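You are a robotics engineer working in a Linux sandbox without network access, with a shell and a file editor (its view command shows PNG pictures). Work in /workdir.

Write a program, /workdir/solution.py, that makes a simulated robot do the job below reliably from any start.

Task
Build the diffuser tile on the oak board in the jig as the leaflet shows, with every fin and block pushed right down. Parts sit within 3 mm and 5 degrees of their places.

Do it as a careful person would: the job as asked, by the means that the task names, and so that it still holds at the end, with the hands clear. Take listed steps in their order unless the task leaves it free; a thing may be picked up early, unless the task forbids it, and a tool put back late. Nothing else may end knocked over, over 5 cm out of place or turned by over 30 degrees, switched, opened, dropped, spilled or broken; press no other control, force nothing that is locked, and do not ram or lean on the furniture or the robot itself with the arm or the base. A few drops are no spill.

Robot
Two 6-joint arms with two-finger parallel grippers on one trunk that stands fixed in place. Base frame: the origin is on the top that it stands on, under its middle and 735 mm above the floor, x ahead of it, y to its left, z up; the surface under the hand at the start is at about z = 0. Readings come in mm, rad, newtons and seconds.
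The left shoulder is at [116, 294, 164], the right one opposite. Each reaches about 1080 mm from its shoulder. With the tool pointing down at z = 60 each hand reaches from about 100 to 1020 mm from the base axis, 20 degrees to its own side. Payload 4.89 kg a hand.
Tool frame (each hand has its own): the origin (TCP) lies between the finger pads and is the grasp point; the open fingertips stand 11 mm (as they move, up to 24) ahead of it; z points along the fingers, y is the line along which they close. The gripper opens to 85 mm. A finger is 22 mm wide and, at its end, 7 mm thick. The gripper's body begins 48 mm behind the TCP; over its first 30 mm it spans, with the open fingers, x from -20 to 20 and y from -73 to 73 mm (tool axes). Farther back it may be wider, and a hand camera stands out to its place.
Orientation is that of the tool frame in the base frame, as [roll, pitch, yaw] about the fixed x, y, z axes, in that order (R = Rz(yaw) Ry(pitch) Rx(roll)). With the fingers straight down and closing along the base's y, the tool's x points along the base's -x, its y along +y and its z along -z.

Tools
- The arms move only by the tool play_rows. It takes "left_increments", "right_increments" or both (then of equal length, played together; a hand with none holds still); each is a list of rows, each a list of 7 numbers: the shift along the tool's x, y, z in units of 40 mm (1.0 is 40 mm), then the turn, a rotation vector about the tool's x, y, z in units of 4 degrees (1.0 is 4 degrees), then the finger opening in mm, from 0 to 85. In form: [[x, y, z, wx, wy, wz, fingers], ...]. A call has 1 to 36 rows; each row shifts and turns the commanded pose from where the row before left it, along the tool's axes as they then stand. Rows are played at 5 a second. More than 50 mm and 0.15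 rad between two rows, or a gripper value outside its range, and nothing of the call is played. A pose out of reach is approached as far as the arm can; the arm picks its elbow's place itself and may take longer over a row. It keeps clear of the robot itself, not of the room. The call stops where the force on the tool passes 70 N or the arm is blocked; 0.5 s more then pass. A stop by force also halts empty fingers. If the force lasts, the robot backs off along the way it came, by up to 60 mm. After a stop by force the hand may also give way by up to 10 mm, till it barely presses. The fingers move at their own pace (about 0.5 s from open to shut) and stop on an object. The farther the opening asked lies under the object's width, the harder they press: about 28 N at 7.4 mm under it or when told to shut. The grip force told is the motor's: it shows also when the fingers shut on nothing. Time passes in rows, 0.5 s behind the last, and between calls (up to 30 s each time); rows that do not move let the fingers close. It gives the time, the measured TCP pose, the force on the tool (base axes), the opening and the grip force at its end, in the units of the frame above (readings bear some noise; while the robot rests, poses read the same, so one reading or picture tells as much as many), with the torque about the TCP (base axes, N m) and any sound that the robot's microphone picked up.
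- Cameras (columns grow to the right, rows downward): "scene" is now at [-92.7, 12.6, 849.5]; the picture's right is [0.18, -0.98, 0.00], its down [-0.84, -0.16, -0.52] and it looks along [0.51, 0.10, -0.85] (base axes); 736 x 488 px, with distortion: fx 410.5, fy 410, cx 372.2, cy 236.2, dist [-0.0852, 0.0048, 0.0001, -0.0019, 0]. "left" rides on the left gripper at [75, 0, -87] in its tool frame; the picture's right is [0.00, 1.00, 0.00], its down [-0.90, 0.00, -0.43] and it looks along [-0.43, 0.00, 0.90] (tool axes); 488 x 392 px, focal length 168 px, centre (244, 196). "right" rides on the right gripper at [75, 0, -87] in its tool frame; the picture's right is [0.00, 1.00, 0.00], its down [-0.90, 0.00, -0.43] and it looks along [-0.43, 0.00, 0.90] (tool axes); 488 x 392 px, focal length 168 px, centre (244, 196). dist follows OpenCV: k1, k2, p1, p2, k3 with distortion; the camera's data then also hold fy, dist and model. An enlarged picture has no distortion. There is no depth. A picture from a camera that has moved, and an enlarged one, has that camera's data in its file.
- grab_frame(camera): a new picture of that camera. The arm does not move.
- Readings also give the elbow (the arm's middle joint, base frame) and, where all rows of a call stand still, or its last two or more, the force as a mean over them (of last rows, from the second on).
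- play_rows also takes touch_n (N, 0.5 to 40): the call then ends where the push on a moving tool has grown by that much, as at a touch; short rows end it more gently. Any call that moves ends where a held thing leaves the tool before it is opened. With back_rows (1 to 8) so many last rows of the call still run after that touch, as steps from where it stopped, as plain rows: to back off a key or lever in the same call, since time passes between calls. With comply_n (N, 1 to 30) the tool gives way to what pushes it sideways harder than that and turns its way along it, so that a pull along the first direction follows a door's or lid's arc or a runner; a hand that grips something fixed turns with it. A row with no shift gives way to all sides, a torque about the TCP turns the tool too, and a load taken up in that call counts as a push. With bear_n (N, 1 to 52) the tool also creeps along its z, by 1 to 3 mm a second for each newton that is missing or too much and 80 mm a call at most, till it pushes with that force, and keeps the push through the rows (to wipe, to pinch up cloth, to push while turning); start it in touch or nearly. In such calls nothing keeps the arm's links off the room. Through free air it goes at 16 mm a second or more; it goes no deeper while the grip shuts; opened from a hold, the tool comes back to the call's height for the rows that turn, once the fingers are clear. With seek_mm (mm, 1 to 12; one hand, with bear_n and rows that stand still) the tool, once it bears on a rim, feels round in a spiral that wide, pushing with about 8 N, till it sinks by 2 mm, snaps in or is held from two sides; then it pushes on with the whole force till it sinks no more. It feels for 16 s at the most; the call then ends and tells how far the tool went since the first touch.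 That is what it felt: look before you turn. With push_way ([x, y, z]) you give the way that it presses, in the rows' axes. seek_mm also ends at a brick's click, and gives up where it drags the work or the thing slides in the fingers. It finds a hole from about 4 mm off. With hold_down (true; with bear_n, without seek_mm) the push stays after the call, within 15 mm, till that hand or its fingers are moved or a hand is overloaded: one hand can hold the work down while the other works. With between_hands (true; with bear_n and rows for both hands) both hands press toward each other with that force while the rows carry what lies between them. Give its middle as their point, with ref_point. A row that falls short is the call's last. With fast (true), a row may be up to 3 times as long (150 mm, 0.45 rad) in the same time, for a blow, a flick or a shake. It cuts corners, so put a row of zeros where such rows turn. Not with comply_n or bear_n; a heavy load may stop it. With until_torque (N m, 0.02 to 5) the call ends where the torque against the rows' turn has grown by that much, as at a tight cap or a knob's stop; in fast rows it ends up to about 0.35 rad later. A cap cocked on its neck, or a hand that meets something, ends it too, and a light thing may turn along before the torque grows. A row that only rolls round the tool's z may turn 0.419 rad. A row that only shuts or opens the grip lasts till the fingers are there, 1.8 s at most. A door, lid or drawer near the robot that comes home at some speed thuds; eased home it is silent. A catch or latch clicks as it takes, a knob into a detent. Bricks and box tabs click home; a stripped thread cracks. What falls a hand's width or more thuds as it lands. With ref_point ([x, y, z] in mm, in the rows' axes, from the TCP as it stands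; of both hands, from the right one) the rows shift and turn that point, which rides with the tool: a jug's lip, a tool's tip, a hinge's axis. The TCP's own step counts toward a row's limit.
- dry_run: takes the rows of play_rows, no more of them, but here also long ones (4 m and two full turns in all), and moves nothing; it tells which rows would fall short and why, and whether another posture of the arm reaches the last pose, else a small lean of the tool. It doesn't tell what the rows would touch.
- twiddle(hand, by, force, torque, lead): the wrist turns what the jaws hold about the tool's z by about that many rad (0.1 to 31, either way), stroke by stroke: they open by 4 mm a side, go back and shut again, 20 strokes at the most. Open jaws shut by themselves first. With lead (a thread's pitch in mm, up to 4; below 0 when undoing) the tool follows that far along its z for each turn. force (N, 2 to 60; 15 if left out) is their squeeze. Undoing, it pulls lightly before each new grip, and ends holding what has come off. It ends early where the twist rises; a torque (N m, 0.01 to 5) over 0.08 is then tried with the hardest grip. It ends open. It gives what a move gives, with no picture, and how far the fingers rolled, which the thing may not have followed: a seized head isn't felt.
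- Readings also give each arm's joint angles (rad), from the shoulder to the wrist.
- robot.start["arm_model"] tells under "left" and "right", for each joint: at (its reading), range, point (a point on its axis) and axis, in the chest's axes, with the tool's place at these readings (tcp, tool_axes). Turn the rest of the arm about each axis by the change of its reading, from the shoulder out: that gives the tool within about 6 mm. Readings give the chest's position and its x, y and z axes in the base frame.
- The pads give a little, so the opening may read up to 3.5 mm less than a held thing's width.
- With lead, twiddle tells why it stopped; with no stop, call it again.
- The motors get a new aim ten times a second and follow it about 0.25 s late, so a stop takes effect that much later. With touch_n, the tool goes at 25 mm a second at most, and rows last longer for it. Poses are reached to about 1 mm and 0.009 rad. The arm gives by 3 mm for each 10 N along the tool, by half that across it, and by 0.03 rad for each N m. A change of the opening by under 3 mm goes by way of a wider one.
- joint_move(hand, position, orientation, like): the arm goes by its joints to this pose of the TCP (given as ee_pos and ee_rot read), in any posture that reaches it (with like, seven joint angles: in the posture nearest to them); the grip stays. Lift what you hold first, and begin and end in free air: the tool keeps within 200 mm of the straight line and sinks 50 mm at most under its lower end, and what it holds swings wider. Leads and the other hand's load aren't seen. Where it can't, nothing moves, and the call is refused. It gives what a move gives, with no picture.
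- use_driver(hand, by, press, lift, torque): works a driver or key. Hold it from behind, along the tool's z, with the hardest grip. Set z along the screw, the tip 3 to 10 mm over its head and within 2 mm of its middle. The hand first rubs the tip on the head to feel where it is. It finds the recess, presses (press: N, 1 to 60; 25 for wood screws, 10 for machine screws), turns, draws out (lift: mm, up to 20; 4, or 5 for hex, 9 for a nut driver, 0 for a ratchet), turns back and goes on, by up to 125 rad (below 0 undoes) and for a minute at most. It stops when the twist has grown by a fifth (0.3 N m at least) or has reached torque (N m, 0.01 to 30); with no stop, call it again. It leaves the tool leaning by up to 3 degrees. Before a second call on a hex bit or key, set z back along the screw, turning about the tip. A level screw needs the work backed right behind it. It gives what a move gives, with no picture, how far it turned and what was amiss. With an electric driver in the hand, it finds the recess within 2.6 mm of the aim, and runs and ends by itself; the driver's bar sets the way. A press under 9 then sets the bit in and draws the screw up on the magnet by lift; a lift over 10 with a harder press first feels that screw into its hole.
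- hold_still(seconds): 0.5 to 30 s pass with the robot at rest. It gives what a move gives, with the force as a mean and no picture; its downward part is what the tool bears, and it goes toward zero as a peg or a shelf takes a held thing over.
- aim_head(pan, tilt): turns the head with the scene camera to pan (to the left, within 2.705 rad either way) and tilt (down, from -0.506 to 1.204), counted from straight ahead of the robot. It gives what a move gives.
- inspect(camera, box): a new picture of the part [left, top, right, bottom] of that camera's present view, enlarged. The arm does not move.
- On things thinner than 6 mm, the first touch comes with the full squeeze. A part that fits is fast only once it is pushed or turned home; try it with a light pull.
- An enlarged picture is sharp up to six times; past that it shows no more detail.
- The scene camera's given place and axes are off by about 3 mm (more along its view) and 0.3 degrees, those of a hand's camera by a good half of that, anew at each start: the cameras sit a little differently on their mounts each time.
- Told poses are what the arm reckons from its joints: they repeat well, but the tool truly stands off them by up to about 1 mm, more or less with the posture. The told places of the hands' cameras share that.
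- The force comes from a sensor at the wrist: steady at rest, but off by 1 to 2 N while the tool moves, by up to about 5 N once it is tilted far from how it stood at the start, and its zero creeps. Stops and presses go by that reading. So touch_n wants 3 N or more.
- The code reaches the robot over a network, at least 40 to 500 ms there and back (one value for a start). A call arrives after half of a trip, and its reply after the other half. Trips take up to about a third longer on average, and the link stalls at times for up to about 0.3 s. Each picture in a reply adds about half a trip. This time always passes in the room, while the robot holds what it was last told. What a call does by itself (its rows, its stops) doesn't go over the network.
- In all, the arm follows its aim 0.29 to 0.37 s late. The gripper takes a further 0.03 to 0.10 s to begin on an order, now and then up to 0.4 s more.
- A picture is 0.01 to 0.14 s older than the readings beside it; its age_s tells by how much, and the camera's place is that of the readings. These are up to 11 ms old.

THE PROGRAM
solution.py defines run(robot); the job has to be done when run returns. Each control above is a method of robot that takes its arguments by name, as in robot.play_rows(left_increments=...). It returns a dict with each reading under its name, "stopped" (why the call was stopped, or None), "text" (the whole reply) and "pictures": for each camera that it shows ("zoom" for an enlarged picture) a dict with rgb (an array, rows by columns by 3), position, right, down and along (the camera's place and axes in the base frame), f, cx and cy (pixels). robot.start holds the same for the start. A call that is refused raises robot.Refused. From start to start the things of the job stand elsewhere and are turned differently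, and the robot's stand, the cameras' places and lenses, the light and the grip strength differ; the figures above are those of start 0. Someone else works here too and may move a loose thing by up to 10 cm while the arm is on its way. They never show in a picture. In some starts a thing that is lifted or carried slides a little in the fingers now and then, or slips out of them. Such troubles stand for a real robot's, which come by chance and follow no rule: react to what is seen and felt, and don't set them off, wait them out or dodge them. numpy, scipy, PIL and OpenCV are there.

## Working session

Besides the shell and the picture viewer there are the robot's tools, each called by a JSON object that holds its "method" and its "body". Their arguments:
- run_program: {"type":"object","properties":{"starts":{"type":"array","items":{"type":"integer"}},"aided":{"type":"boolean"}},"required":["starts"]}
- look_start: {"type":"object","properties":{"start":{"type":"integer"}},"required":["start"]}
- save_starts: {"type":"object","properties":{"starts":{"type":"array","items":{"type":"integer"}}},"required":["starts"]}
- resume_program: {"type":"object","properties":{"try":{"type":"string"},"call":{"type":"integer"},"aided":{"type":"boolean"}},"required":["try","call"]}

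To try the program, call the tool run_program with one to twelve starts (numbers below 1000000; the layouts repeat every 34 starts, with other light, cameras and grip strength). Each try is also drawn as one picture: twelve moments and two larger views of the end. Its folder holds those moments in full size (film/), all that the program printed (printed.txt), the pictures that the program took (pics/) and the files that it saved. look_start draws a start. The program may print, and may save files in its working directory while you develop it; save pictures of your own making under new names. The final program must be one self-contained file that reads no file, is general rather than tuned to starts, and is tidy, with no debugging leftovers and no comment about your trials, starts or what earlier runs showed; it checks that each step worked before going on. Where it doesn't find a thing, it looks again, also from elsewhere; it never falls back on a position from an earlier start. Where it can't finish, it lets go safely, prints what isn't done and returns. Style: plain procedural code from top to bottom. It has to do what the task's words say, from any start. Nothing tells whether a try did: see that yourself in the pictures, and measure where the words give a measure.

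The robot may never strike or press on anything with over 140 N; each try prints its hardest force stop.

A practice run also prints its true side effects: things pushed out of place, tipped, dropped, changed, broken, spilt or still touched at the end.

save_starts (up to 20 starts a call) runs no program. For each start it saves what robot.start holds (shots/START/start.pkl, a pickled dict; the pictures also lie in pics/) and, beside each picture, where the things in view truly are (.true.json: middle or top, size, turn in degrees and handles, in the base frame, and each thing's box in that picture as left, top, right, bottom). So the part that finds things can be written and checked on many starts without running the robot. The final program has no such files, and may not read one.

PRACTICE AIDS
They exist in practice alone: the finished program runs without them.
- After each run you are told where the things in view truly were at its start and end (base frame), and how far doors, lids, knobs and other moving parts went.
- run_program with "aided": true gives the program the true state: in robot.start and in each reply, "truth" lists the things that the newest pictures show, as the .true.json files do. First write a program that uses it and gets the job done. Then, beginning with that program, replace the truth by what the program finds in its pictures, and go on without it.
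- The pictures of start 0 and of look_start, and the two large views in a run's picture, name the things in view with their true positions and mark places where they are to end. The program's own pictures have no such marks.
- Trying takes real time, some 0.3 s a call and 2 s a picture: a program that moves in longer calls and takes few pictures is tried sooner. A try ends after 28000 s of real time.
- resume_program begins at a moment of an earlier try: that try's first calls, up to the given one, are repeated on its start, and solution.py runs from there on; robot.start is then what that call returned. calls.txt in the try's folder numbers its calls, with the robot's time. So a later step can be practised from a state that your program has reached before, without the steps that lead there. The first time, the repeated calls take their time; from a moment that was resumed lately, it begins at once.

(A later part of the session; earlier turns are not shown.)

```bash
cd /workdir; cat src/50_job.py | head -420
```

```text
# ---------------------------------------------------------------- choosing a grasp
# A stance is the box that a part fills when one of its faces is down: its pose, its size, and the part's pose in it.

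HOVER = 80
UPRIGHT, ON_ITS_SIDE = [(0, 0, 0)], [(np.pi / 2, 0, 0), (-np.pi / 2, 0, 0), (0, np.pi / 2, 0)]
PITCHES = np.radians([0, 15, -15, 30, -30, 45, -45, 53, -53, 60, -60, 67, -67])
SKEWS = np.radians([0, 8, -8, 16, -16, 24, -24])


def stands_well(part):
    return part.pose[2, 2] > 0.999 and part.pose[2, 3] < RACK_FLOOR + 1 and part.misses < 2


def lies_flat(part):
    return part.kind in FINS and abs(part.pose[2, 1]) > 0.9999 and middle_of(part)[2] < 4


def stances(part, tips):
    size = np.array(SIZE[part.kind])
    alike = [turn(0, 0, k * np.pi) for k in range(2)]
    if part.kind in BLOCKS:
        alike = [flip @ turn(0, 0, k * np.pi / 2) for flip in (np.eye(4), shift(0, 0, size[2]) @ turn(np.pi, 0, 0)) for k in range(4)]
    for tip, same in itertools.product(tips, alike):
        extent = np.abs(turn(*tip)[:3, :3] @ size).round()
        lie = shift(0, 0, extent[2] / 2) @ turn(*tip) @ shift(0, 0, -size[2] / 2)
        if extent[2] < 100:
            yield part.pose @ same @ inverse(lie), extent, lie


def grip_on(size, pitch=0, offset=0):
    """The tool's pose in the frame of a box that it holds by the top, closing along the box's y."""
    _, width, height = size
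    depth = 2 if height < 10 else 20 if width < 10 else 15
    return shift(offset, 0, height - depth) @ turn(0, pitch, 0) @ DOWN @ shift(0, 0, -fingertip(width))


def backed(tool, by):
    """The pose moved as nearly upward as it can be without moving along the line on which the fingers close."""
    way = np.array([0, 0, 1]) - tool[2, 1] * tool[:3, 1]
    return shift(*by * way / np.linalg.norm(way)) @ tool


def grasp_plans(job, hand, part, tips=UPRIGHT, varied=False):
    """The ways in which a hand can take a part, each with what it costs; varied ones may be slanting or off its middle."""
    plans, now = [], posture_of(hand, job.aim[hand])
    pitches, skews = (PITCHES, SKEWS) if varied and part.kind in BLOCKS and tips is UPRIGHT else ([0], [0])
    offsets = (0, PITCH, -PITCH) if varied and part.kind in FINS else [0]
    for (frame, size, lie), pitch, skew, offset in itertools.product(stances(part, tips), pitches, skews, offsets):
        grip = grip_on(size, pitch, offset)
        tool = shift(*frame[:3, 3]) @ turn(0, 0, skew) @ shift(*-frame[:3, 3]) @ frame @ grip
        if tool[2, 2] < -0.3 and abs(tool[2, 1]) < 0.82:
            cost = (60 * max(abs(pitch), np.arccos(min(-tool[2, 2], 1))) + 200 * abs(skew)
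                    + 60 * (bool(offset) != (size[2] < 10)))
            plans.append(Record(hand=hand, part=part, size=size, grip=grip, pose=inverse(grip) @ lie, tool=tool, cost=cost,
                                spares=(30, 22) if any(skews) else (22, 14 if size[1] < 10 else 10)))
    for _, group in itertools.groupby(sorted(plans, key=lambda plan: plan.size[1]), key=lambda plan: plan.size[1]):
        group = list(group)
        postures = np.array([[posture_of(hand, backed(plan.tool, rise)) for rise in (0, HOVER / 2, HOVER)] for plan in group])
        openings = np.minimum(group[0].size[1] + np.array(group[0].spares), 85)
        gaps = [clearance(job, hand, postures.reshape(-1, 6), opening, skip=part).reshape(-1, 3) for opening in openings]
        for plan, ends, wide, narrow in zip(group, postures, *gaps):
            plan.opening, gap = (openings[0], wide) if wide.min() > 3 else (openings[1], narrow)
            plan.gap, plan.headroom = gap.min(), gap[2]
            failures = sum(failed == hand and np.abs(tool - plan.tool).max() < 8 and tool[:3, 0] @ plan.tool[:3, 0] > 0.9
                           for failed, tool in job.failures)
            plan.cost += (0.1 * distance(plan.tool, job.aim[hand]) + 6 * abs(ends[0, 5] - now[5]) + 15 * (wide.min() <= 3)
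                          - 3 * min(plan.gap, 8) - min(plan.headroom, 25) + 100 * failures)
    least = 1 - min(part.stuck, 3)
    return sorted((plan for plan in plans if plan.gap > least and plan.headroom > 1), key=lambda plan: plan.cost)


def onward_plans(job, part):
    """The grasps with which the work goes on from where a part rests on the table."""
    if part.pose[2, 2] > 0.9:
        return [plan for hand in job.builders for plan in grasp_plans(job, hand, part)]
    return [plan for hand in SIDE for plan in grasp_plans(job, hand, part, ON_ITS_SIDE if part.kind in FINS else UPRIGHT, True)]


def room_around(job, part, points):
    """How far each point is from the robot's feet and from the nearest thing other than the part."""
    feet = np.vstack([POST, *map(pedestal, SIDE)])
    rooms = [(carry(inverse(thing.pose), points) @ WAYS.T - (thing.corners @ WAYS.T).max(0)).max(-1)
             for thing in without(job.fixtures + job.parts, part)]
    return np.min([*rooms, (np.linalg.norm(points[..., None, :] - feet[:, :3], axis=-1) - feet[:, 3]).min(-1) - 30], 0)


def resting_place(job, hold):
    """The tool's pose that puts a held part on a free spot from which the work can go on; or None."""
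    hand, part = hold.hand, hold.part
    places = carry(job.board, grid(np.arange(-480, 481, 30), np.arange(-330, 121, 30), [0]))
    places = places[(shades_at(job.views, places[:, None] + ring(70, 70, 0, 3)) == TABLE).any(0).all(1)]
    places = places[np.min([np.linalg.norm((places - shoulder(side))[:, :2], axis=1) for side in SIDE], 0) > 280]
    room = np.minimum(room_around(job, part, places + (0, 0, 10)), 80 if part.kind in BLOCKS else 110)
    cost = np.linalg.norm(places - (0.7 * job.board + 0.3 * part.pose)[:3, 3], axis=1) - 10 * room
    before = part.pose
    for k in [k for k in np.argsort(cost) if room[k] > 40][:80]:
        tools = [spot(*places[k, :2], 0, yaw_of(job.aim[hand]) + np.pi + turned * np.pi / 6) @ hold.grip
                 for turned in sorted(range(-5, 7), key=abs)]
        low, near, high = (clearance(job, hand, np.array([posture_of(hand, raised(tool, rise)) for tool in tools]),
                                     hold.size[1] + 16, hold if rise else None, part) for rise in (0, 15, HOVER))
        for tool in itertools.compress(tools, (low > 2) & (near > 11) & (high > 20)):
            part.pose = tool @ hold.pose
            onward = onward_plans(job, part)
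            part.pose = before
            if any(plan.headroom > 25 for plan in onward):
                return tool
    return None


def choose_grasp(job, parts):
    """A straight grasp by a building hand if there is one, else any that can bring a part to a better place."""
    plans = [plan for part in filter(stands_well, parts) for hand in job.builders for plan in grasp_plans(job, hand, part)]
    if plans:
        return Record(**vars(min(plans, key=lambda plan: plan.cost)), rest=None)
    for tips in (UPRIGHT, ON_ITS_SIDE):
        plans = [plan for part in parts for hand in SIDE for plan in grasp_plans(job, hand, part, tips, True)]
        for plan in sorted(plans, key=lambda plan: plan.cost)[:8]:
            plan.rest = resting_place(job, plan)
            if plan.rest is not None:
                return plan
    return None


# ---------------------------------------------------------------- handling parts

def look_closely(job, plan):
    """Looks at a standing part from above it, and brings its place and those of the blocks around it up to date."""
    hand, part, count = plan.hand, plan.part, len(job.parts)
    job.opening[hand] = max(plan.opening, 40)
    go(job, hand, backed(plan.tool, HOVER), [plan.tool])
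    _, below, ahead = carry(inverse(job.aim[hand] @ MOUNT), part.pose[:3, 3])
    view = look(job, hand, np.add(CLOSE_WINDOW, np.array([0, 1, 0, 1]) * (50 if below > 0.1 * ahead else 0)).tolist())
    hide_leaflets(job, [view])
    if part.kind in FINS:
        pose = find_fin(view, part.kind, plan.tool @ plan.pose)
        part.pose, seen = (part.pose, []) if pose is None else (pose, [part])
    else:
        seen = find_blocks(job, [view], part.pose, (132, 132), (1.5, 4))
        seen = [other for other in seen if other.kind == part.kind and distance(other.pose, part.pose) < 25]
        for other in seen:
            other.pose = fit_block(view, other.kind, other.pose)
    for other in seen:
        other.seen_from = job.aim[hand]
    if not seen and len(without(job.parts, part)) < count:
        part.lost, part.misses = True, part.misses + 1
        job.parts = without(job.parts, part) + [part]
    else:
        job.failures.pop()


def just_seen(job, plan):
    """Whether the hand stands over the part, and has not moved since it saw it."""
    step = inverse(job.aim[plan.hand]) @ backed(plan.tool, HOVER)
    return plan.part.seen_from is job.aim[plan.hand] and np.abs(step[:3, 3]).max() < 25 and step[0, 0] > 0.85


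def grasp(job, plan):
    """Goes down over a part, shuts the fingers on it and lifts it."""
    hand, part, tool = plan.hand, plan.part, plan.tool
    part.seen_from, part.lost = None, not stands_well(part)
    job.opening[hand] = plan.opening
    settle(job, hand, backed(tool, HOVER - 12))
    if plan.size[2] < 10:
        straight(job, hand, backed(tool, 12), 5, touch_n=8)
        if straight(job, hand, backed(tool, -12), 1.5, touch_n=4):
            straight(job, hand, backed(job.aim[hand], fingertip(plan.size[1]) - fingertip(plan.opening) + 0.5))
        tool = job.aim[hand]
    elif straight(job, hand, tool, 5, touch_n=8):
        raise Setback("the fingers met something on the way down")
    elif np.abs(tool_pose(job.reading, hand) - tool)[:3, 3].max() > 3:
        raise Setback(f"the arm does not get down to the {part.kind} part")
    set_fingers(job, hand, max(plan.size[1] - 12, 0))
    if abs(job.reading[hand + "_width"] - plan.size[1] + 0.75) > 3:
        part.lost = True
        raise Setback(f"the fingers did not close on the {part.kind} part")
    job.failures.pop()
    part.pose, plan.pose = plan.tool @ plan.pose, inverse(tool) @ plan.tool @ plan.pose
    job.load[hand], plan.tool, part.presses, part.stuck = plan, tool, 0, 0
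    play(job, hand, [backed(tool, rise) for rise in (4, 12, 24, 40, 60, HOVER)])


def let_go(job, hand, spare):
    load, job.load[hand] = job.load[hand], None
    load.part.pose = job.aim[hand] @ load.pose
    set_fingers(job, hand, min(load.size[1] + spare, 85))


def set_down(job, hand, rest):
    """Lowers what the hand holds till it touches, and lets go of it."""
    load = job.load[hand]
    go(job, hand, raised(rest, HOVER), [rest])
    straight(job, hand, raised(rest, 20), 5, touch_n=5)
    if job.aim[hand][2, 3] < rest[2, 3] + 21:
        straight(job, hand, raised(rest, -10), 3, touch_n=5)
    landed = raised(job.aim[hand], rest[2, 3] - job.aim[hand][2, 3]) @ load.pose
    early = job.aim[hand][2, 3] > rest[2, 3] + 14
    let_go(job, hand, 16)
    load.part.pose, load.part.misses = landed, 0
    load.part.pose = levelled(load.part)
    load.part.lost = early or not stands_well(load.part)
    straight(job, hand, raised(rest, HOVER), 20)


def hand_over(job, giver):
    """Passes a fin that is held across its width to the other hand, which takes it by its top."""
    taker, load = OTHER[giver], job.load[giver]
    size, options = np.array(SIZE[load.part.kind]), []
    for x, yaw, facing, half_turns in grid((520, 440, 600), (0, 0.25, -0.25, 0.5, -0.5), (0, 1), (0, 1)):
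        fin = spot(x, 0, 340, yaw) @ turn(SIDE[giver] * np.pi / 4, 0, 0) @ turn(0, 0, facing * np.pi)
        giving, taking = fin @ inverse(load.pose), fin @ turn(0, 0, half_turns * np.pi) @ grip_on(size)
        if giving[2, 2] < 0:
            gap = min(room_for(job, hand, [tool, tool @ shift(0, 0, -100)], 62, skip=load.part)
                      for hand, tool in ((giver, giving), (taker, taking)))
            options.append((abs(posture_of(taker, taking)[5]) + abs(yaw) - min(gap, 35), giving, taking))
    _, giving, taking = min(options, key=lambda option: option[0])
    go(job, giver, giving)
    load.part.pose, job.opening[taker] = giving @ load.pose, 28
    travel(job, taker, taking @ shift(0, 0, -100))
    if not straight(job, taker, taking, 5, touch_n=8):
        set_fingers(job, taker, 0)
    if abs(job.reading[taker + "_width"] - size[1]) > 3:
        set_fingers(job, taker, 28)
        straight(job, taker, taking @ shift(0, 0, -100))
        raise Setback("the other hand did not get hold of the fin")
    let_go(job, giver, 22)
    job.load[taker] = Record(hand=taker, part=load.part, size=size, grip=grip_on(size), pose=inverse(grip_on(size)), tool=None)
    straight(job, giver, giving @ shift(0, 0, -100))


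def drag(job, part):
    """Slides a part that the fingers cannot get round toward more room, with the fingertips on its top."""
    frame, size, _ = max(stances(part, UPRIGHT + ON_ITS_SIDE), key=lambda stance: stance[0][2, 2])
    top, rim = carry(frame, size * (0, 0, 1)), carry(frame, ring(size[0], size[1], size[2], 5))
    moves = [np.array([np.cos(a), np.sin(a), 0]) for a in np.arange(16) * np.pi / 8]
    move = 45 * max(moves, key=lambda move: np.minimum(room_around(job, part, rim + move * np.c_[[10, 25, 45]][:, None]), 25).sum())
    opening = 60 if part.kind in FINS else 14
    tools = [spot(*top, yaw_of(frame) + k * np.pi / 2) @ DOWN @ shift(0, 0, -fingertip(opening)) for k in (1, 3)]
    gap, hand, tool = max(((room_for(job, hand, [raised(tool, 4), shift(*move) @ raised(tool, 4), raised(tool, HOVER)], opening,
                                     skip=part), hand, tool) for hand in SIDE for tool in tools), key=lambda option: option[0])
    if gap > 1:
        job.opening[hand] = opening
        go(job, hand, raised(tool, HOVER), [tool])
        if straight(job, hand, raised(tool, -8), 4, touch_n=4):
            straight(job, hand, shift(*move) @ job.aim[hand], 4, bear_n=7)
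            part.pose = shift(*move) @ part.pose
        straight(job, hand, raised(job.aim[hand], HOVER), 15)


def free_hands(job):
    """After a setback: lifts both hands, and puts what one still holds on the table or back where it came from."""
    for hand in SIDE:
        if not job.load[hand] and job.opening[hand] < job.reading[hand + "_width"] - 2:
            set_fingers(job, hand, min(job.reading[hand + "_width"] + 14, 85))
        if job.aim[hand][2, 3] < 149:
            straight(job, hand, raised(job.aim[hand], 150 - job.aim[hand][2, 3]), 15)
    for load in filter(None, list(job.load.values())):
        rests = [rest for rest in (resting_place(job, load), load.tool) if rest is not None]
        if not rests:
            raise Setback("there is no room to put the part down")
        set_down(job, load.hand, rests[0])
        load.part.lost = True


# ---------------------------------------------------------------- building

def push(job, hand, goal, force):
    """Goes down to a pose, and on after each touch for as long as that gains ground; gives what is left to go."""
    for _ in range(5):
        before = job.aim[hand][2, 3]
        if not straight(job, hand, raised(job.aim[hand], goal[2, 3] - before), 3, touch_n=force):
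            break
        if before - job.aim[hand][2, 3] < 0.6 or job.aim[hand][2, 3] - goal[2, 3] < 3.5:
            break
    return tool_pose(job.reading, hand)[2, 3] - goal[2, 3]


def press(job, hand, top, force):
    """Shuts the fingers and presses with their tips on a point; gives how far above it they came to rest."""
    point = spot(*top[:3, 3], yaw_of(job.aim[hand]) + np.pi) @ DOWN @ shift(0, 0, -fingertip(0))
    above = raised(point, job.aim[hand][2, 3] - point[2, 3])
    job.opening[hand] = 0
    play(job, hand, [between(job.aim[hand], above, k / 4) for k in range(1, 5)])
    return push(job, hand, raised(point, -3), force) - 3


def rub(job, hand, along):
    """Slides the pressing fingertips to and fro, so that a fin whose end rides on the end of its groove drops in."""
    offsets = np.interp(np.arange(1, 31), (0, 3, 8, 15, 25, 30), (0, 4, -4, 7, -7, 0))
    play(job, hand, [shift(*offset * along) @ job.aim[hand] for offset in offsets], bear_n=8)


def jiggle(job, hand, proud):
    """Takes hold of the walnut fin under the fingertips, eases it off the birch fin that it rides on, and tries further along."""
    home = raised(job.aim[hand], -20 - proud)
    job.opening[hand] = 24
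    straight(job, hand, raised(job.aim[hand], 8), 3)
    if not straight(job, hand, raised(home, proud), 5, touch_n=8):
        set_fingers(job, hand, 0)
        for offset in (2.5, -2.5, 4.5, -4.5):
            aside = home @ shift(offset, 0, 0)
            play(job, hand, [raised(job.aim[hand], 2), raised(job.aim[hand], 4), raised(aside, proud + 4)])
            proud = push(job, hand, raised(aside, -2), 12) - 2
            if proud < 5:
                break
        set_fingers(job, hand, 24)
    straight(job, hand, raised(job.aim[hand], 34), 10)


def seat_tools(job, hand, step, part=None):
    """The poses of the tool that holds the step's part in its seat, the handiest first; those without room are left out."""
    options = []
    for half_turns in (0, 1):
        tool = job.boards.get(hand, job.board) @ step.seat @ turn(0, 0, half_turns * np.pi) @ grip_on(SIZE[step.kind])
        low = raised(tool, max(LATTICE_TOP + 24 - tool[2, 3], 0) + 12)
        gap = room_for(job, hand, [low, raised(low, HOVER)], 0, skip=part)
        swing = abs(posture_of(hand, low)[5] - posture_of(hand, job.aim[hand])[5])
        if gap > 2:
            options.append((4 * swing - 2 * min(gap, 12), tool))
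    return [tool for _, tool in sorted(options, key=lambda option: option[0])]


def go_over_seat(job, hand, step, part):
    """Takes the hand to a height over the seat at which its part clears the tile; gives the tool's pose in the seat."""
    tools = seat_tools(job, hand, step, part)
    if not tools:
        raise Setback("the seat is out of reach")
    go(job, hand, raised(tools[0], 100 - step.seat[2, 3]), [raised(tools[0], 60 - step.seat[2, 3])])
    return tools[0]


def insert_fin(job, hand, step):
    """Sets the held fin into its seat, feeling for the way in if it stands on the rim, and lets go of it."""
    home = go_over_seat(job, hand, step, job.load[hand].part)
    rim, entered, standing = (GROOVE_DEPTH, 3.5, 16) if step.kind == "birch" else (LATTICE_TOP - BOARD_TOP, 28, 28)
    settle(job, hand, raised(home, rim + 16))
    above = push(job, hand, raised(home, -2), 12) - 2
    if above > entered:
        play(job, hand, [job.aim[hand]] * 3, bear_n=12, seek_mm=4)
        above = job.aim[hand][2, 3] - home[2, 3]
    if above > standing:
        raise Setback(f"the {step.name} does not go in")
    let_go(job, hand, 18)


def insert_block(job, hand, step):
    """Sets the held block into its cell as deep as the fingers may go, and lets go of it unless it has caught on the rim."""
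    home = go_over_seat(job, hand, step, job.load[hand].part)
    rim, tips = LATTICE_TOP - BOARD_TOP, home[2, 3] - fingertip(SIZE[step.kind][1]) - job.boards[hand][2, 3]
    end = max(LATTICE_TOP + 1.5 - tips, -2)
    settle(job, hand, raised(home, rim + 16))
    unloaded = job.reading[hand + "_ft_force"][2]
    left = push(job, hand, raised(home, end), 12)
    caught = left > 10 if end < 0 else left > 2.5 or job.reading[hand + "_ft_force"][2] > unloaded + 3.5
    if left + end > rim - 3:
        play(job, hand, [job.aim[hand]] * 3, bear_n=12, seek_mm=4)
        caught = job.aim[hand][2, 3] - home[2, 3] > max(end + 2.5, 8)
    if caught:
        raise Setback(f"the {step.name} caught on the rim")
    let_go(job, hand, 10)


def press_firmly(job, hand, kind, top):
    """Presses ever harder on a part, and works a fin loose that rides on something; gives how far it still stands proud."""
    for force in (12, 25, 38):
        proud = press(job, hand, top, force)
        if kind == "birch" and 1.2 < proud < 8:
            rub(job, hand, top[:3, 0])
            proud = press(job, hand, top, force)
        if kind == "walnut" and 5 < proud < 24:
            jiggle(job, hand, proud)
            proud = press(job, hand, top, force)
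        if not 1.2 < proud < 20:
            break
    return proud


def press_home(job, hand, step, part):
    """Presses the part right down with the fingertips, and checks by their height that it is."""
    top = job.boards[hand] @ step.seat @ shift(0, 0, SIZE[step.kind][2])
    part.lost, part.presses = True, part.presses + 1
    straight(job, hand, raised(job.aim[hand], max(top[2, 3] + 34 - job.aim[hand][2, 3], 26)), 15)
    # A short block that sits askew would roll onto its side if it were pressed, so it is first felt for.
    proud = press(job, hand, top, 5) if step.kind == "yellow" and part.presses == 1 else 0
    if proud < 6:
        proud = press_firmly(job, hand, step.kind, top)
    straight(job, hand, raised(job.aim[hand], 130 - job.aim[hand][2, 3]))
    if abs(proud) > 1.8:
        raise Setback(f"the {step.name} is not right down")


def in_seat(job, part, step):
    """Whether a part that fell or was let go may stand in the step's seat, and wants pressing rather than taking out."""
    seated = new_part(step.kind, job.board @ step.seat)
    x, y, z = middle_of(part) - middle_of(seated)
    axes = np.abs(inverse(seated.pose) @ part.pose)
    if part.kind != step.kind or np.hypot(x, y) > 7 or axes[2, 2] < 0.97 or (part.kind in FINS and axes[0, 0] < 0.99):
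        return False
    return part.presses == 0 if part.lost else z < 17 and (part.presses < 2 or part.kind == "walnut")


def carry_out(job, step, plan):
    """Takes a part to its seat or to a better place; one that stands is first looked at. Gives the part once it is seated."""
    hand, part, flat = plan.hand, plan.part, lies_flat(plan.part)
    job.failures.append((hand, plan.tool))  # counts against this grasp until it has worked
    if not stands_well(part):
        job.opening[hand] = plan.opening
        go(job, hand, backed(plan.tool, HOVER), [plan.tool])
    elif not just_seen(job, plan):
        return look_closely(job, plan)
    for other in itertools.filterfalse(stands_well, job.parts):
        other.lost = other.lost or distance(other.pose, part.pose) < 130
    grasp(job, plan)
    if plan.rest is None:
        (insert_fin if step.kind in FINS else insert_block)(job, hand, step)
        press_home(job, hand, step, part)
        return part
    if flat and plan.grip[0, 3]:
        hand_over(job, hand)
        hand, plan.rest = OTHER[hand], resting_place(job, job.load[OTHER[hand]])
    if plan.rest is None:
```

```bash
cd /workdir; cat src/50_job.py | tail -n +421
```

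```text
        raise Setback("there is no room to stand the fin")
    return set_down(job, hand, plan.rest)


def work_toward(job, step):
    """Does the next thing that the step needs; gives the part once it is right down in its seat."""
    for part in job.parts:
        if in_seat(job, part, step):
            part.pose, job.opening[job.builders[0]] = job.board @ step.seat, 0
            go_over_seat(job, job.builders[0], step, part)
            press_home(job, job.builders[0], step, part)
            return part
    for part in job.parts:
        if part.lost:
            return locate(job, part)
    for parts in ([part for part in job.parts if not stands_well(part)], [part for part in job.parts if part.kind == step.kind]):
        plan = choose_grasp(job, parts)
        if plan:
            return carry_out(job, step, plan)
        for part in parts:
            if part.stuck < 5:
                part.stuck, part.lost = part.stuck + 1, True
                return drag(job, part) if part.stuck > 1 else None
    return look_for(job, step.kind)


def do_step(job, step):
    job.builders = [hand for hand in job.boards if seat_tools(job, hand, step)] or list(job.boards)
    setbacks, tidy = 0, True
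    for _ in range(90):
        try:
            if not tidy:
                free_hands(job)
            tidy, part = True, work_toward(job, step)
        except Setback as setback:
            print(f"{step.name}: {setback}")
            setbacks, tidy, part = setbacks + 1, False, None
        if part:
            job.parts = without(job.parts, part)
            job.fixtures.append(new_part(step.kind, job.board @ step.seat))
            return
        if setbacks > 12:
            break
    raise Setback(f"gave up on the {step.name}")


def build_steps():
    steps = [Record(kind="birch", name=f"birch fin {k + 1}", seat=shift(0, -y, BOARD_TOP - GROOVE_DEPTH)) for k, y in enumerate(LANES)]
    steps += [Record(kind="walnut", name=f"walnut fin {k + 1}", seat=spot(x, 0, BOARD_TOP, np.pi / 2)) for k, x in enumerate(LANES)]
    for (row, kinds), y in zip(ROWS.items(), (PITCH, 0, -PITCH)):
        steps += [Record(kind=kind, name=f"{kind} block of the {row} row",
                         seat=spot((kinds.index(kind) - 1) * PITCH, y, BOARD_TOP, np.pi / 2)) for kind in BLOCKS]
    return steps


def choose_builders(job, steps):
    """The hand that gets to most of the work, and the other one too if there is a fin or a seat that only it gets to."""
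    seats = {hand: np.array([bool(seat_tools(job, hand, step)) for step in steps]) for hand in SIDE}
    parts = {hand: np.array([bool(grasp_plans(job, hand, part)) for part in job.parts]) for hand in SIDE}
    fins = np.array([part.kind in FINS for part in job.parts])
    first = max(SIDE, key=lambda hand: 10 * seats[hand].sum() + parts[hand] @ (1 + 2 * fins)
                - np.linalg.norm(job.board[:3, 3] - shoulder(hand)) / 1000)
    second = OTHER[first]
    return [second, first] if (seats[second] > seats[first]).any() or (parts[second] > parts[first])[fins].any() else [first]


def finish(job):
    """Leaves both hands empty and clear of the work."""
    for _ in range(3):
        try:
            free_hands(job)
            for hand in SIDE:
                straight(job, hand, raised(job.aim[hand], max(200 - job.aim[hand][2, 3], 0)))
            return
        except Setback as setback:
            print(f"While clearing the hands: {setback}")


def run(robot):
    job = Record(robot=robot, reading=robot.start, aim={hand: tool_pose(robot.start, hand) for hand in SIDE},
                 opening=dict.fromkeys(SIDE, 85), load=dict.fromkeys(SIDE), mount=dict.fromkeys(SIDE, MOUNT),
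                 tints={hand: [] for hand in SIDE}, leaflets=[], fixtures=[], parts=[], failures=[], searches=0,
                 boards={}, room_behind=TABLE_BEHIND)
    steps = build_steps()
    try:
        survey(job)
        for hand in choose_builders(job, steps):
            if not any(calibrate(job, hand, height) for height in (140, 170, 125)):
                raise Setback("the grooves were not made out")
        while steps:
            do_step(job, steps[0])
            steps.pop(0)
        print("The tile is built.")
    except (Setback, robot.Refused) as setback:
        print(f"Stopped: {setback}. Not done: {', '.join(step.name for step in steps)}.")
    finish(job)
```

```bash
cd /workdir; cat src/45_locate.py; cat w/dev.py
```

```text
# ---------------------------------------------------------------- finding a part that may lie any way up

WIDE_WINDOW = (104, 0, 384, 225)
SLOT_WIDTH, SLOT_DEPTH, RACK_TOP = 6.6, 20, 20


def middle_of(part):
    return carry(part.pose, np.array([0, 0, SIZE[part.kind][2] / 2]))


def marks_on(kind):
    """Points about a part's middle: on its edges, with their axis and the normals beside them, on its faces, and inside."""
    half, unit = np.array(SIZE[kind]) / 2, np.eye(3)
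    edges, faces = [], []
    if kind in BLOCKS:
        for (a, b, c), s, t in itertools.product(((0, 1, 2), (1, 2, 0), (2, 0, 1)), (-1, 1), (-1, 1)):
            edges += [(half * (share * unit[a] + s * unit[b] + t * unit[c]), a, s * unit[b], t * unit[c]) for share in (-0.6, 0, 0.6)]
            faces += [(half * (side * unit[a] + 0.7 * s * unit[b] + 0.7 * t * unit[c]), side * unit[a], half[b] * half[c])
                      for side in (-1, 1)]
    else:
        up = unit[2] * (1 if kind == "birch" else -1)
        for side in (unit[1], -unit[1]):
            plain, slotted = side * half - up * half, side * half + up * half
            edges += [(plain + x * unit[0], 0, side, -up) for x in (-76, -52, -20, 20, 52, 76)]
            edges += [(slotted + x * unit[0], 0, side, up) for x in (-78, -56, -38, 0, 38, 56, 78)]
            for way in (unit[0], -unit[0]):
                edges += [((side + way + share * up) * half, 2, side, way) for share in (-0.7, -0.25, 0.25, 0.7)]
                edges += [(slotted + x * unit[0] + way * SLOT_WIDTH / 2 - up * SLOT_DEPTH / 2, 2, side, side) for x in LANES]
            faces += [((side + share * up) * half + x * unit[0], side, half[0] * half[2] / 2.5)
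                      for x in (-79, -47, 0, 47, 79) for share in (-0.75, 0.75)]
        faces += [(way * half + x * unit[0], way, half[0] * half[1]) for x in (-79, -47, 47, 79) for way in (up, -up)]
    inner = grid((-77, -55, -39, -8, 8, 39, 55, 77), (-2, 2), (-13, 13)) if kind in FINS else grid(*np.outer(half - 3, (-1, 0, 1)))
    points, axes, normals, others = (np.array(column) for column in zip(*edges))
    spots, facing, areas = (np.array(column) for column in zip(*faces))
    return Record(points=np.vstack([points, points + 3 * (normals + others), spots]), axes=axes, others=others,
                  normals=np.vstack([normals, facing]), depths=(np.vstack([points, spots]) * np.vstack([normals, facing])).sum(1),
                  areas=areas / (4 * np.prod(np.sort(half)[1:])), inner=inner, half=half)


def unexplained(job, view, kind, part=None):
    """Pixels that have this kind's colour, and those of them that no other known thing accounts for."""
    if kind in FINS:
        own = np.isin(view.shades, (WOOD, SHADE["yellow"], SHADE["red"]))
        alike = [thing for thing in job.fixtures + job.parts if thing.kind not in ("door", "teal")]
    else:
        own = wood_as_yellow(job, view).shades == SHADE[kind]
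        alike = [thing for thing in job.fixtures + job.parts if thing.kind == kind]
    return own, own & ~silhouettes(view, [swollen(thing, 5) for thing in without(alike, part)])


def evidence(job, view, part):
    """Adds to a view how far each pixel is from an edge in each of eight directions, and what its colour says for the part."""
    picture = cv2.GaussianBlur(np.sqrt(view.rgb.astype(np.float32) + 4), (0, 0), 1.1)
    across, down = (cv2.Sobel(picture, cv2.CV_32F, dx, 1 - dx) for dx in (1, 0))
    strongest = np.hypot(across, down).argmax(2)[..., None]
    across, down = (np.take_along_axis(slope, strongest, 2)[..., 0] for slope in (across, down))
    lines = (cv2.Canny((100 * across).astype(np.int16), (100 * down).astype(np.int16), 80, 150, L2gradient=True) > 0)
    lines &= view.shades != UNSEEN
    direction = np.arctan2(across, -down)
    view.gaps = [cv2.distanceTransform(np.uint8(~lines | (np.cos(2 * direction - k * np.pi / 4) < 0.75)), cv2.DIST_L2, 3)
                 for k in range(8)]
    own, fresh = unexplained(job, view, part.kind, part)
    fins = silhouettes(view, [swollen(thing, 1) for thing in without(job.fixtures + job.parts, part) if thing.kind in FINS])
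    colour = np.select([fresh, own | (view.shades <= UNKNOWN), fins & (view.shades == WOOD)], [1.0, 0.0, -0.2], -1.5)
    view.colour = np.pad(cv2.GaussianBlur(colour, (0, 0), 1.5), 1)


def height_map(job, part, middle, rack):
    """The tops of the known things on a 1 mm grid of 600 x 600 about a point, with the racks taken to be that high."""
    heights = np.zeros((600, 600), np.float32)
    for thing in without(job.fixtures + job.parts, part):
        if thing.kind not in ("leaflet", "door"):
            corners = carry(thing.pose, box(124, 128, rack) if thing.kind == "rack" else thing.corners)
            outline = cv2.convexHull((corners[:, 1::-1] - middle[1::-1] + 300).round().astype(np.int32))
            heights = np.maximum(heights, cv2.fillConvexPoly(np.zeros_like(heights), outline, corners[:, 2].max()))
    return lambda points: heights[tuple(np.moveaxis(np.clip(points[..., :2] - middle[:2] + 300.5, 0, 599).astype(int), -1, 0))]


def pose_scores(views, marks, turns, middles, heights, supports):
    """How well each pose's edges lie on edges and its outline on its colour, less what it sinks into things or floats."""
    inner = marks.inner @ turns.transpose(0, 2, 1) + middles[:, None]
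    scores = (-0.1 * np.clip(heights(inner) - inner[..., 2], 0, 10).mean(1)
              - 0.01 * np.clip((inner[..., 2] - supports(inner)).min(1) - 9, 0, 20))
    count = len(marks.axes)
    for view in views:
        camera = inverse(view.tool @ view.mount)
        axes, centres = (camera[:3, :3] @ turns).transpose(0, 2, 1), carry(camera, middles)
        local = marks.points @ axes + centres[:, None]
        rays = local[..., :2] / local[..., 2:]
        pixels = np.clip(rays * view.f + view.centre + 1.5, 0, np.array(view.colour.shape[::-1]) - 1).astype(int)
        columns, rows = pixels[..., 0], pixels[..., 1]
        eye = -np.einsum("nij,nj->ni", axes, centres)
        facing = eye @ marks.normals.T - marks.depths
        shown = np.add(facing[:, :count] > 0, eye @ marks.others.T > (marks.points[:count] * marks.others).sum(1), dtype=int)
        along = axes[:, marks.axes, :2] - rays[:, :count] * axes[:, marks.axes, 2:]
        direction = np.round(np.arctan2(along[..., 1], along[..., 0]) * 8 / np.pi).astype(int) % 8
        colour = view.colour[rows[:, count:], columns[:, count:]]
        on_edges = view.nearness[direction, rows[:, :count], columns[:, :count]] * (shown > 0)
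        spilling = np.maximum(colour[:, :count], 0) * (shown == 1)
        on_colour = (colour[:, count:] * np.maximum(facing[:, count:], 0)) @ marks.areas / np.linalg.norm(eye, axis=1)
        scores += ((on_edges - 0.7 * spilling).mean(1) / 0.7 + 0.3 * on_colour) / len(views)
    return scores


def resting_poses(part, marks, supports, count, chance):
    """Random turns and middles in which the part might have come to rest near its pose."""
    def sometimes(share, values):
        return values * (chance.random(count) < share)

    quarter = chance.choice((-1, 0, 1), count) * np.pi / 2
    spread = (0.6, 0.15) if part.kind in FINS else (0.5, 0.5)
    angles = np.c_[yaw_of(part.pose) + chance.normal(0, 0.15, count) + sometimes(0.5, chance.uniform(-np.pi, np.pi, count)),
                   sometimes(0.4, chance.normal(0, spread[1], count)), quarter + sometimes(0.5, chance.normal(0, spread[0], count))]
    turns = Rotation.from_euler("ZYX", angles).as_matrix()
    middles = middle_of(part) + chance.normal(0, 1, (count, 3)) * chance.choice((25, 60), (count, 1))
    feet = middles + (turns @ (chance.uniform(-1, 1, (count, 3, 1)) * marks.half[:, None]))[..., 0]
    middles[:, 2] = supports(feet) + np.abs(turns[:, 2]) @ marks.half
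    return turns, middles


def fit_part(job, views, part):
    """The best of many random poses, each bettered in ever smaller steps; gives the pose and its score."""
    chance, marks = np.random.default_rng(0), marks_on(part.kind)
    heights, supports = (height_map(job, part, middle_of(part), rack) for rack in (RACK_FLOOR, RACK_TOP))
    turns, middles = resting_poses(part, marks, supports, 90000, chance)
    for view in views:
        evidence(job, view, part)
    for keep, stride, blur in ((600, 4, 8), (200, 3, 6), (60, 2, 4), (20, 1.2, 3), (8, 0.6, 2.5), (4, 0.3, 2.5)):
        for view in views:
            near = [np.exp(-np.minimum(gap / blur, 9) ** 2) for gap in view.gaps]
            view.nearness = np.array([np.pad((each - cv2.blur(each, (41, 41)) - 0.1) * (view.shades != UNSEEN), 1) for each in near])
        scores = np.concatenate([pose_scores(views, marks, turns[k:k + 5000], middles[k:k + 5000], heights, supports)
                                 for k in range(0, len(turns), 5000)])
        best = np.argsort(-scores)[:keep]
        turns, middles, tries = turns[best], middles[best], min(6000 // keep, 150)
        for _ in range(6):
            steps = chance.normal(0, stride, (keep, tries, 6)) * (chance.random((keep, tries, 6)) < 0.5)
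            spins = steps[..., 3:] / np.hypot(marks.half[[1, 2, 0]], marks.half[[2, 0, 1]])
            steps[:, 0], spins[:, :5] = 0, np.vstack([(0, 0, 0), np.eye(3) * np.pi / (2 - (part.kind in FINS)), (0, 0, 0)])
            steps[:, 4, 0] *= 8
            new_turns = turns[:, None] @ Rotation.from_rotvec(spins.reshape(-1, 3)).as_matrix().reshape(keep, tries, 3, 3)
            new_middles = middles[:, None] + steps[..., :3] @ turns.transpose(0, 2, 1)
            scores = pose_scores(views, marks, new_turns.reshape(-1, 3, 3), new_middles.reshape(-1, 3), heights,
                                 supports).reshape(keep, tries)
            best = np.arange(keep), scores.argmax(1)
            turns, middles, scores = new_turns[best], new_middles[best], scores[best]
    pose = shift(*middles[scores.argmax()])
    pose[:3, :3] = turns[scores.argmax()]
    return pose @ shift(0, 0, -marks.half[2]), scores.max()


def levelled(part):
    """The part's pose, made exact if it lies squarely on the table or stands in a rack."""
    half = np.array(SIZE[part.kind]) / 2
    pose = part.pose @ shift(0, 0, half[2])
    if part.kind in BLOCKS and pose[2, 2] < 0:
        pose = pose @ turn(np.pi, 0, 0)
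    axis = np.abs(pose[2, :3]).argmax()
    lean = np.cross(pose[:3, axis] * np.sign(pose[2, axis]), (0, 0, 1))
    wobble = np.delete(np.abs(pose[2, :3]) * half, axis).max()
    for floor in (0, RACK_FLOOR) if part.kind in FINS and axis == 2 else (0,):
        if wobble < 4.5 and np.linalg.norm(lean) < 0.17 and abs(pose[2, 3] - half[axis] - floor) < 3.5:
            pose = shift(*pose[:2, 3], floor + half[axis]) @ turn(*lean) @ shift(*-pose[:3, 3]) @ pose
            break
    return pose @ shift(0, 0, -half[2])


def locate(job, part):
    """Finds a part near where it was last known to be, from three sides; forgets it if it is not there."""
    for attempt in range(3):
        point = np.r_[middle_of(part)[:2], 20]
        bearings = yaw_of(part.pose) + np.pi / 2 + attempt + np.arange(3) * 2 * np.pi / 3
        views = [look_at(job, point, job.builders[0], 170 + 50 * attempt, 80 * np.array([np.cos(a), np.sin(a)]), WIDE_WINDOW)
                 for a in bearings]
        views = [view for view in views if view]
        if len(views) > 1:
            hide_leaflets(job, views)
            pose, score = fit_part(job, views, part)
            if score > (0.3 if part.kind in FINS else 0.36) and on_table(job, pose):
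                part.pose, part.lost = pose, False
                part.pose = levelled(part)
                if np.linalg.norm((middle_of(part) - point)[:2]) < 80:
                    return
    if part.lost:
        job.parts = without(job.parts, part)


def look_for(job, kind):
    """Looks over the next stretch of the table for a missing part."""
    if job.searches >= 30:
        raise Setback(f"no {kind} part is found that a hand can take")
    y, x = grid((-60, -240), (0, -300, 300, -550, 550))[job.searches % 10]
    hand = job.builders[0] if job.searches // 10 % 2 == 0 else OTHER[job.builders[0]]
    job.searches += 1
    view = look_at(job, carry(job.board, np.array([x, y, 0])), hand, 330)
    if view is None:
        return
    hide_leaflets(job, [view])
    if kind in BLOCKS:
        find_blocks(job, [view], job.board @ shift(x, y, 0), (330, 330), (3, 6))
    camera = view.tool @ view.mount
    _, _, blobs, centres = cv2.connectedComponentsWithStats(np.uint8(unexplained(job, view, kind)[1]))
    for k in np.argsort(-blobs[1:, cv2.CC_STAT_AREA])[:3] + 1:
        ray = camera[:3, :3] @ np.r_[(centres[k] - view.centre) / view.f, 1]
        place = spot(*(camera[:3, 3] + ray * (15 - camera[2, 3]) / ray[2])[:2], 0, 0)
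        if blobs[k, cv2.CC_STAT_AREA] > 100 and ray[2] < -0.6 and on_table(job, place):
            job.parts.append(new_part(kind, place))
            job.parts[-1].lost = True
            return




# ======== development logger ========
import pickle, traceback, time, re
np.set_printoptions(precision=1, suppress=True, linewidth=200)
LOG, PICS, LIMIT, INJECT = [], [], 1200, 0.2
def log(job, *a):
    LOG.append(f"[{job.robot.n:3d} {job.reading['time']:6.1f}] " + ' '.join(str(x) for x in a))
class Spy:
    def __init__(s, robot): s.robot = robot; s.start = robot.start; s.Refused = robot.Refused; s.n = 0; s.truth = None; s.pic = None; s.drop = None; s.dice = np.random.default_rng(int(abs(robot.start['left_ee_pos'][0] * 1000 + robot.start['pictures'].get('scene', {'f': 1})['f'] * 100)))
    def __getattr__(s, name):
        def call(**kw):
            s.n += 1
            if s.n > LIMIT: raise RuntimeError('dev call limit')
            if s.drop and name == 'play_rows':
                key, size, phase, share = s.drop; rows = kw.get(key)
                if rows and rows[0][6] > size: s.drop = None
                elif rows and (phase == 'lift' or (phase == 'travel' and len(rows) > 6 and 'touch_n' not in kw) or (phase == 'down' and len(rows) <= 3 and rows[0][2] > 0.2) or 'touch_n' in kw):
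                    k = int(share * len(rows) * (0.3 if 'touch_n' in kw else 1)); s.drop = None; s.n += 1
                    r = s.robot.play_rows(**{**kw, key: rows[:k] + [rows[k][:6] + [size + 12]] + [[0] * 6 + [size + 12]]})
                    r = dict(s.robot.play_rows(**{key: [[0] * 6 + [rows[0][6]]] * 3}), stopped='injected drop'); s.truth = r.get('truth', s.truth)
                    LOG.append(f"[{s.n:3d} {r['time']:6.1f}] INJECT {phase} {share:.2f} at {r[key[:-10] + 'ee_pos']} w {r[key[:-10] + 'width']}")
                    return r
            r = getattr(s.robot, name)(**kw); s.truth = r.get('truth', s.truth)
            if r.get('pictures'): s.pic = list(r['pictures'].values())[-1]
            return r
        return call
def xyy(T): return f"({T[0,3]:.1f},{T[1,3]:.1f},{T[2,3]:.1f},{np.degrees(yaw_of(T)):.1f})"
def true_of(job, kind, p):
    c = [t for t in job.robot.truth or [] if kind in t['name']]
    return min(c, key=lambda t: np.linalg.norm(np.array(t['centre']) - p)) if c else None
def held_truth(job, hand):
    load = job.load[hand]
    if not load: return ''
    T = tool_pose(job.reading, hand); k = load.part.kind
    c = carry(T @ load.pose, np.array([0, 0, SIZE[k][2] / 2])); t = true_of(job, k, c)
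    return '' if not t else f"true-held {(np.array(t['centre']) - c) @ T[:3,:3]} tilt {t.get('tilt')} z{t['foot_top_z']}"
def wrap(name, after):
    f = globals()[name]
    def g(job, *a, **kw):
        try: r = f(job, *a, **kw)
        except Setback as e:
            if 'slipped' in str(e): STATES[job.robot.n] = snapshot(job)
            if not hasattr(e, 'told'): e.told = 1; log(job, 'SETBACK in', name, e, [ (h, xyy(job.aim[h]), job.reading[h + '_width']) for h in SIDE if job.aim[h][2,3] < 500])
            raise
        m = after(job, r, *a, **kw)
        if m: log(job, name, m)
        return r
    globals()[name] = g
def _look(job, r, hand, window=None):
    PICS.append(dict(job.robot.pic, rgb=cv2.imencode('.jpg', r.rgb[:, :, ::-1], [1, 96])[1], hand=hand, n=job.robot.n, window=window, mount=job.mount[hand], truth=job.robot.truth, tint=np.median(job.tints[hand] or [np.ones(3)], 0),
        load=job.load[hand] and (job.load[hand].part.kind, job.load[hand].pose), r={k: v for k, v in job.reading.items() if k not in ('pictures', 'text', 'truth', 'arm_model')}))
def parts_report(job, parts):
    o = []
    for p in parts:
        c = carry(p.pose, np.array([0, 0, SIZE[p.kind][2] / 2])); t = true_of(job, p.kind, c); q = 180 if p.kind in FINS else 90
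        o.append(p.kind[0] + xyy(p.pose) + (f" err{c - t['centre']} {(np.degrees(yaw_of(p.pose)) - t['yaw'] + q / 2) % q - q / 2:.0f}" if t else ''))
    return ' | '.join(o)
import zlib, copy
STATES, FITS = {}, []
def snapshot(job):
    j = Record(**{k: v for k, v in vars(job).items() if k not in ('robot', 'views', 'reading')})
    return pickle.dumps(j)
def _grasp(job, r, plan):
    STATES[job.robot.n] = snapshot(job)
    return f"{plan.hand[0]} {plan.part.kind} {plan.size} {xyy(plan.tool)} tilt {np.degrees(np.arccos(min(1,-plan.tool[2,2]))):.0f} open {plan.opening} gap {plan.gap:.0f} w {job.reading[plan.hand + '_width']} {'RELAY' if plan.rest is not None else ''}"
def _survey(job, r):
    STATES['views'] = zlib.compress(pickle.dumps([Record(**{k: v for k, v in vars(w).items() if k != 'rgb'}) for w in job.views]))
    return f"board {xyy(job.board)} leaf {[xyy(l) for l in job.leaflets]} " + ' '.join(p.kind[0] + xyy(p.pose) for p in job.parts[::4][:2] + job.parts[8:])
def _fit(job, r, views, part):
    c = carry(r[0], np.array([0, 0, SIZE[part.kind][2] / 2])); t = true_of(job, part.kind, c)
    FITS.append(dict(state=snapshot(job), index=[k for k, p in enumerate(job.parts) if p is part][0], pics=list(range(len(PICS) - len(views), len(PICS))), pose=r[0], score=r[1], truth=job.robot.truth))
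    return f"#{len(PICS)-1} {part.kind} score {r[1]:.2f} mid {c} yaw {np.degrees(yaw_of(r[0])):.0f} tilt {np.degrees(np.arccos(r[0][2,2])):.0f} TRUE {t and (t['centre'], t['yaw'], t['tilt'])}"
wrap('look', _look)
wrap('play', lambda job, r, hand, tools, **kw: (f"{hand[0]} {xyy(job.aim[hand])} {'touch' if r else ''} {held_truth(job, hand)}" + (' SEEK ' + ' / '.join(l[:150] for l in job.reading['text'].split(chr(10)) if not re.match('(left|right)(_| joints)|chest|time', l)) if 'seek_mm' in kw else '') if job.load[hand] and (job.robot.truth or 'seek_mm' in kw) else None))
def _fingers(job, r, hand, opening):
    s = job.robot; w = job.reading[hand + '_width']
    if INJECT and opening < w - 3 and not job.load[OTHER[hand]] and s.dice.random() < INJECT * (1 if len(job.fixtures) != getattr(s, 'last', 0) else 0.1):
        s.last = len(job.fixtures); s.drop = (hand + '_increments', float(w), s.dice.choice(['lift', 'travel', 'down', 'push'], p=[.25, .45, .2, .1]), s.dice.random())
wrap('set_fingers', _fingers)
wrap('rub', lambda job, r, hand, along: f"{xyy(job.aim[hand])}")
wrap('jiggle', lambda job, r, hand, proud: f'{proud:.1f} {xyy(job.aim[hand])}')
PERTURB = 0.3
def _perturb(job, r, plan):
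    s = job.robot
    for p in job.parts:
        if p.seen_from is job.aim[plan.hand] and getattr(s, 'shifted', 0) != len(job.fixtures) and s.dice.random() < PERTURB:
            d = s.dice.choice([-1, 1]) * s.dice.uniform(1.5, 4); p.pose = shift(*d * job.aim[plan.hand][:3, 0] * (1, 1, 0)) @ p.pose; s.shifted = len(job.fixtures)
            return f"PERTURB {d:.1f}"
wrap('look_closely', _perturb)
wrap('survey', _survey)
wrap('calibrate', lambda job, r, hand, height: f"{hand} {r} board {xyy(job.boards.get(hand, job.board))} mount {job.mount[hand][:3,3]}")
wrap('look_closely', lambda job, r, plan: f"#{len(PICS)-1} {plan.hand[0]} " + (parts_report(job, [p for p in job.parts if p.seen_from is job.aim[plan.hand]]) or 'NOT SEEN ' + plan.part.kind + xyy(plan.part.pose) + str(true_of(job, plan.part.kind, plan.part.pose[:3,3]))))
wrap('look_for', lambda job, r, kind: f"#{len(PICS)-1} {kind} " + parts_report(job, [p for p in job.parts if p.kind == kind]) + ' TRUE ' + str([(t['centre'], t['yaw'], t['tilt']) for t in job.robot.truth or [] if kind in t['name']]))
wrap('grasp', _grasp)
wrap('fit_part', _fit)
wrap('push', lambda job, r, hand, goal, force: f"left {r:.1f} f {np.array(job.reading[hand + '_ft_force'])}" if job.load[hand] else f"tips {r-3:.1f} at {force}")
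wrap('press_home', lambda job, r, hand, step, part: f"{step.name} done")
wrap('set_down', lambda job, r, hand, rest: f"{hand[0]} {xyy(rest)}")
wrap('hand_over', lambda job, r, hand: f"from {hand} {held_truth(job, OTHER[hand])}")
wrap('drag', lambda job, r, part: f"{part.kind} to {middle_of(part)} TRUE {true_of(job, part.kind, middle_of(part))}")
for _n in ('insert_fin', 'insert_block', 'travel', 'free_hands', 'locate', 'work_toward'): wrap(_n, lambda *a, **k: None)
_run = run
def run(robot):
    spy = Spy(robot)
    try: _run(spy)
    except Exception: print(traceback.format_exc()[-900:])
    open('log.txt', 'w').write('\n'.join(LOG) + '\n'); pickle.dump(PICS, open('pics.pkl', 'wb')); pickle.dump((STATES, FITS), open('states.pkl', 'wb'))
    print('calls', spy.n, 'pics', len(PICS), LOG[-1][:12] if LOG else '')
```

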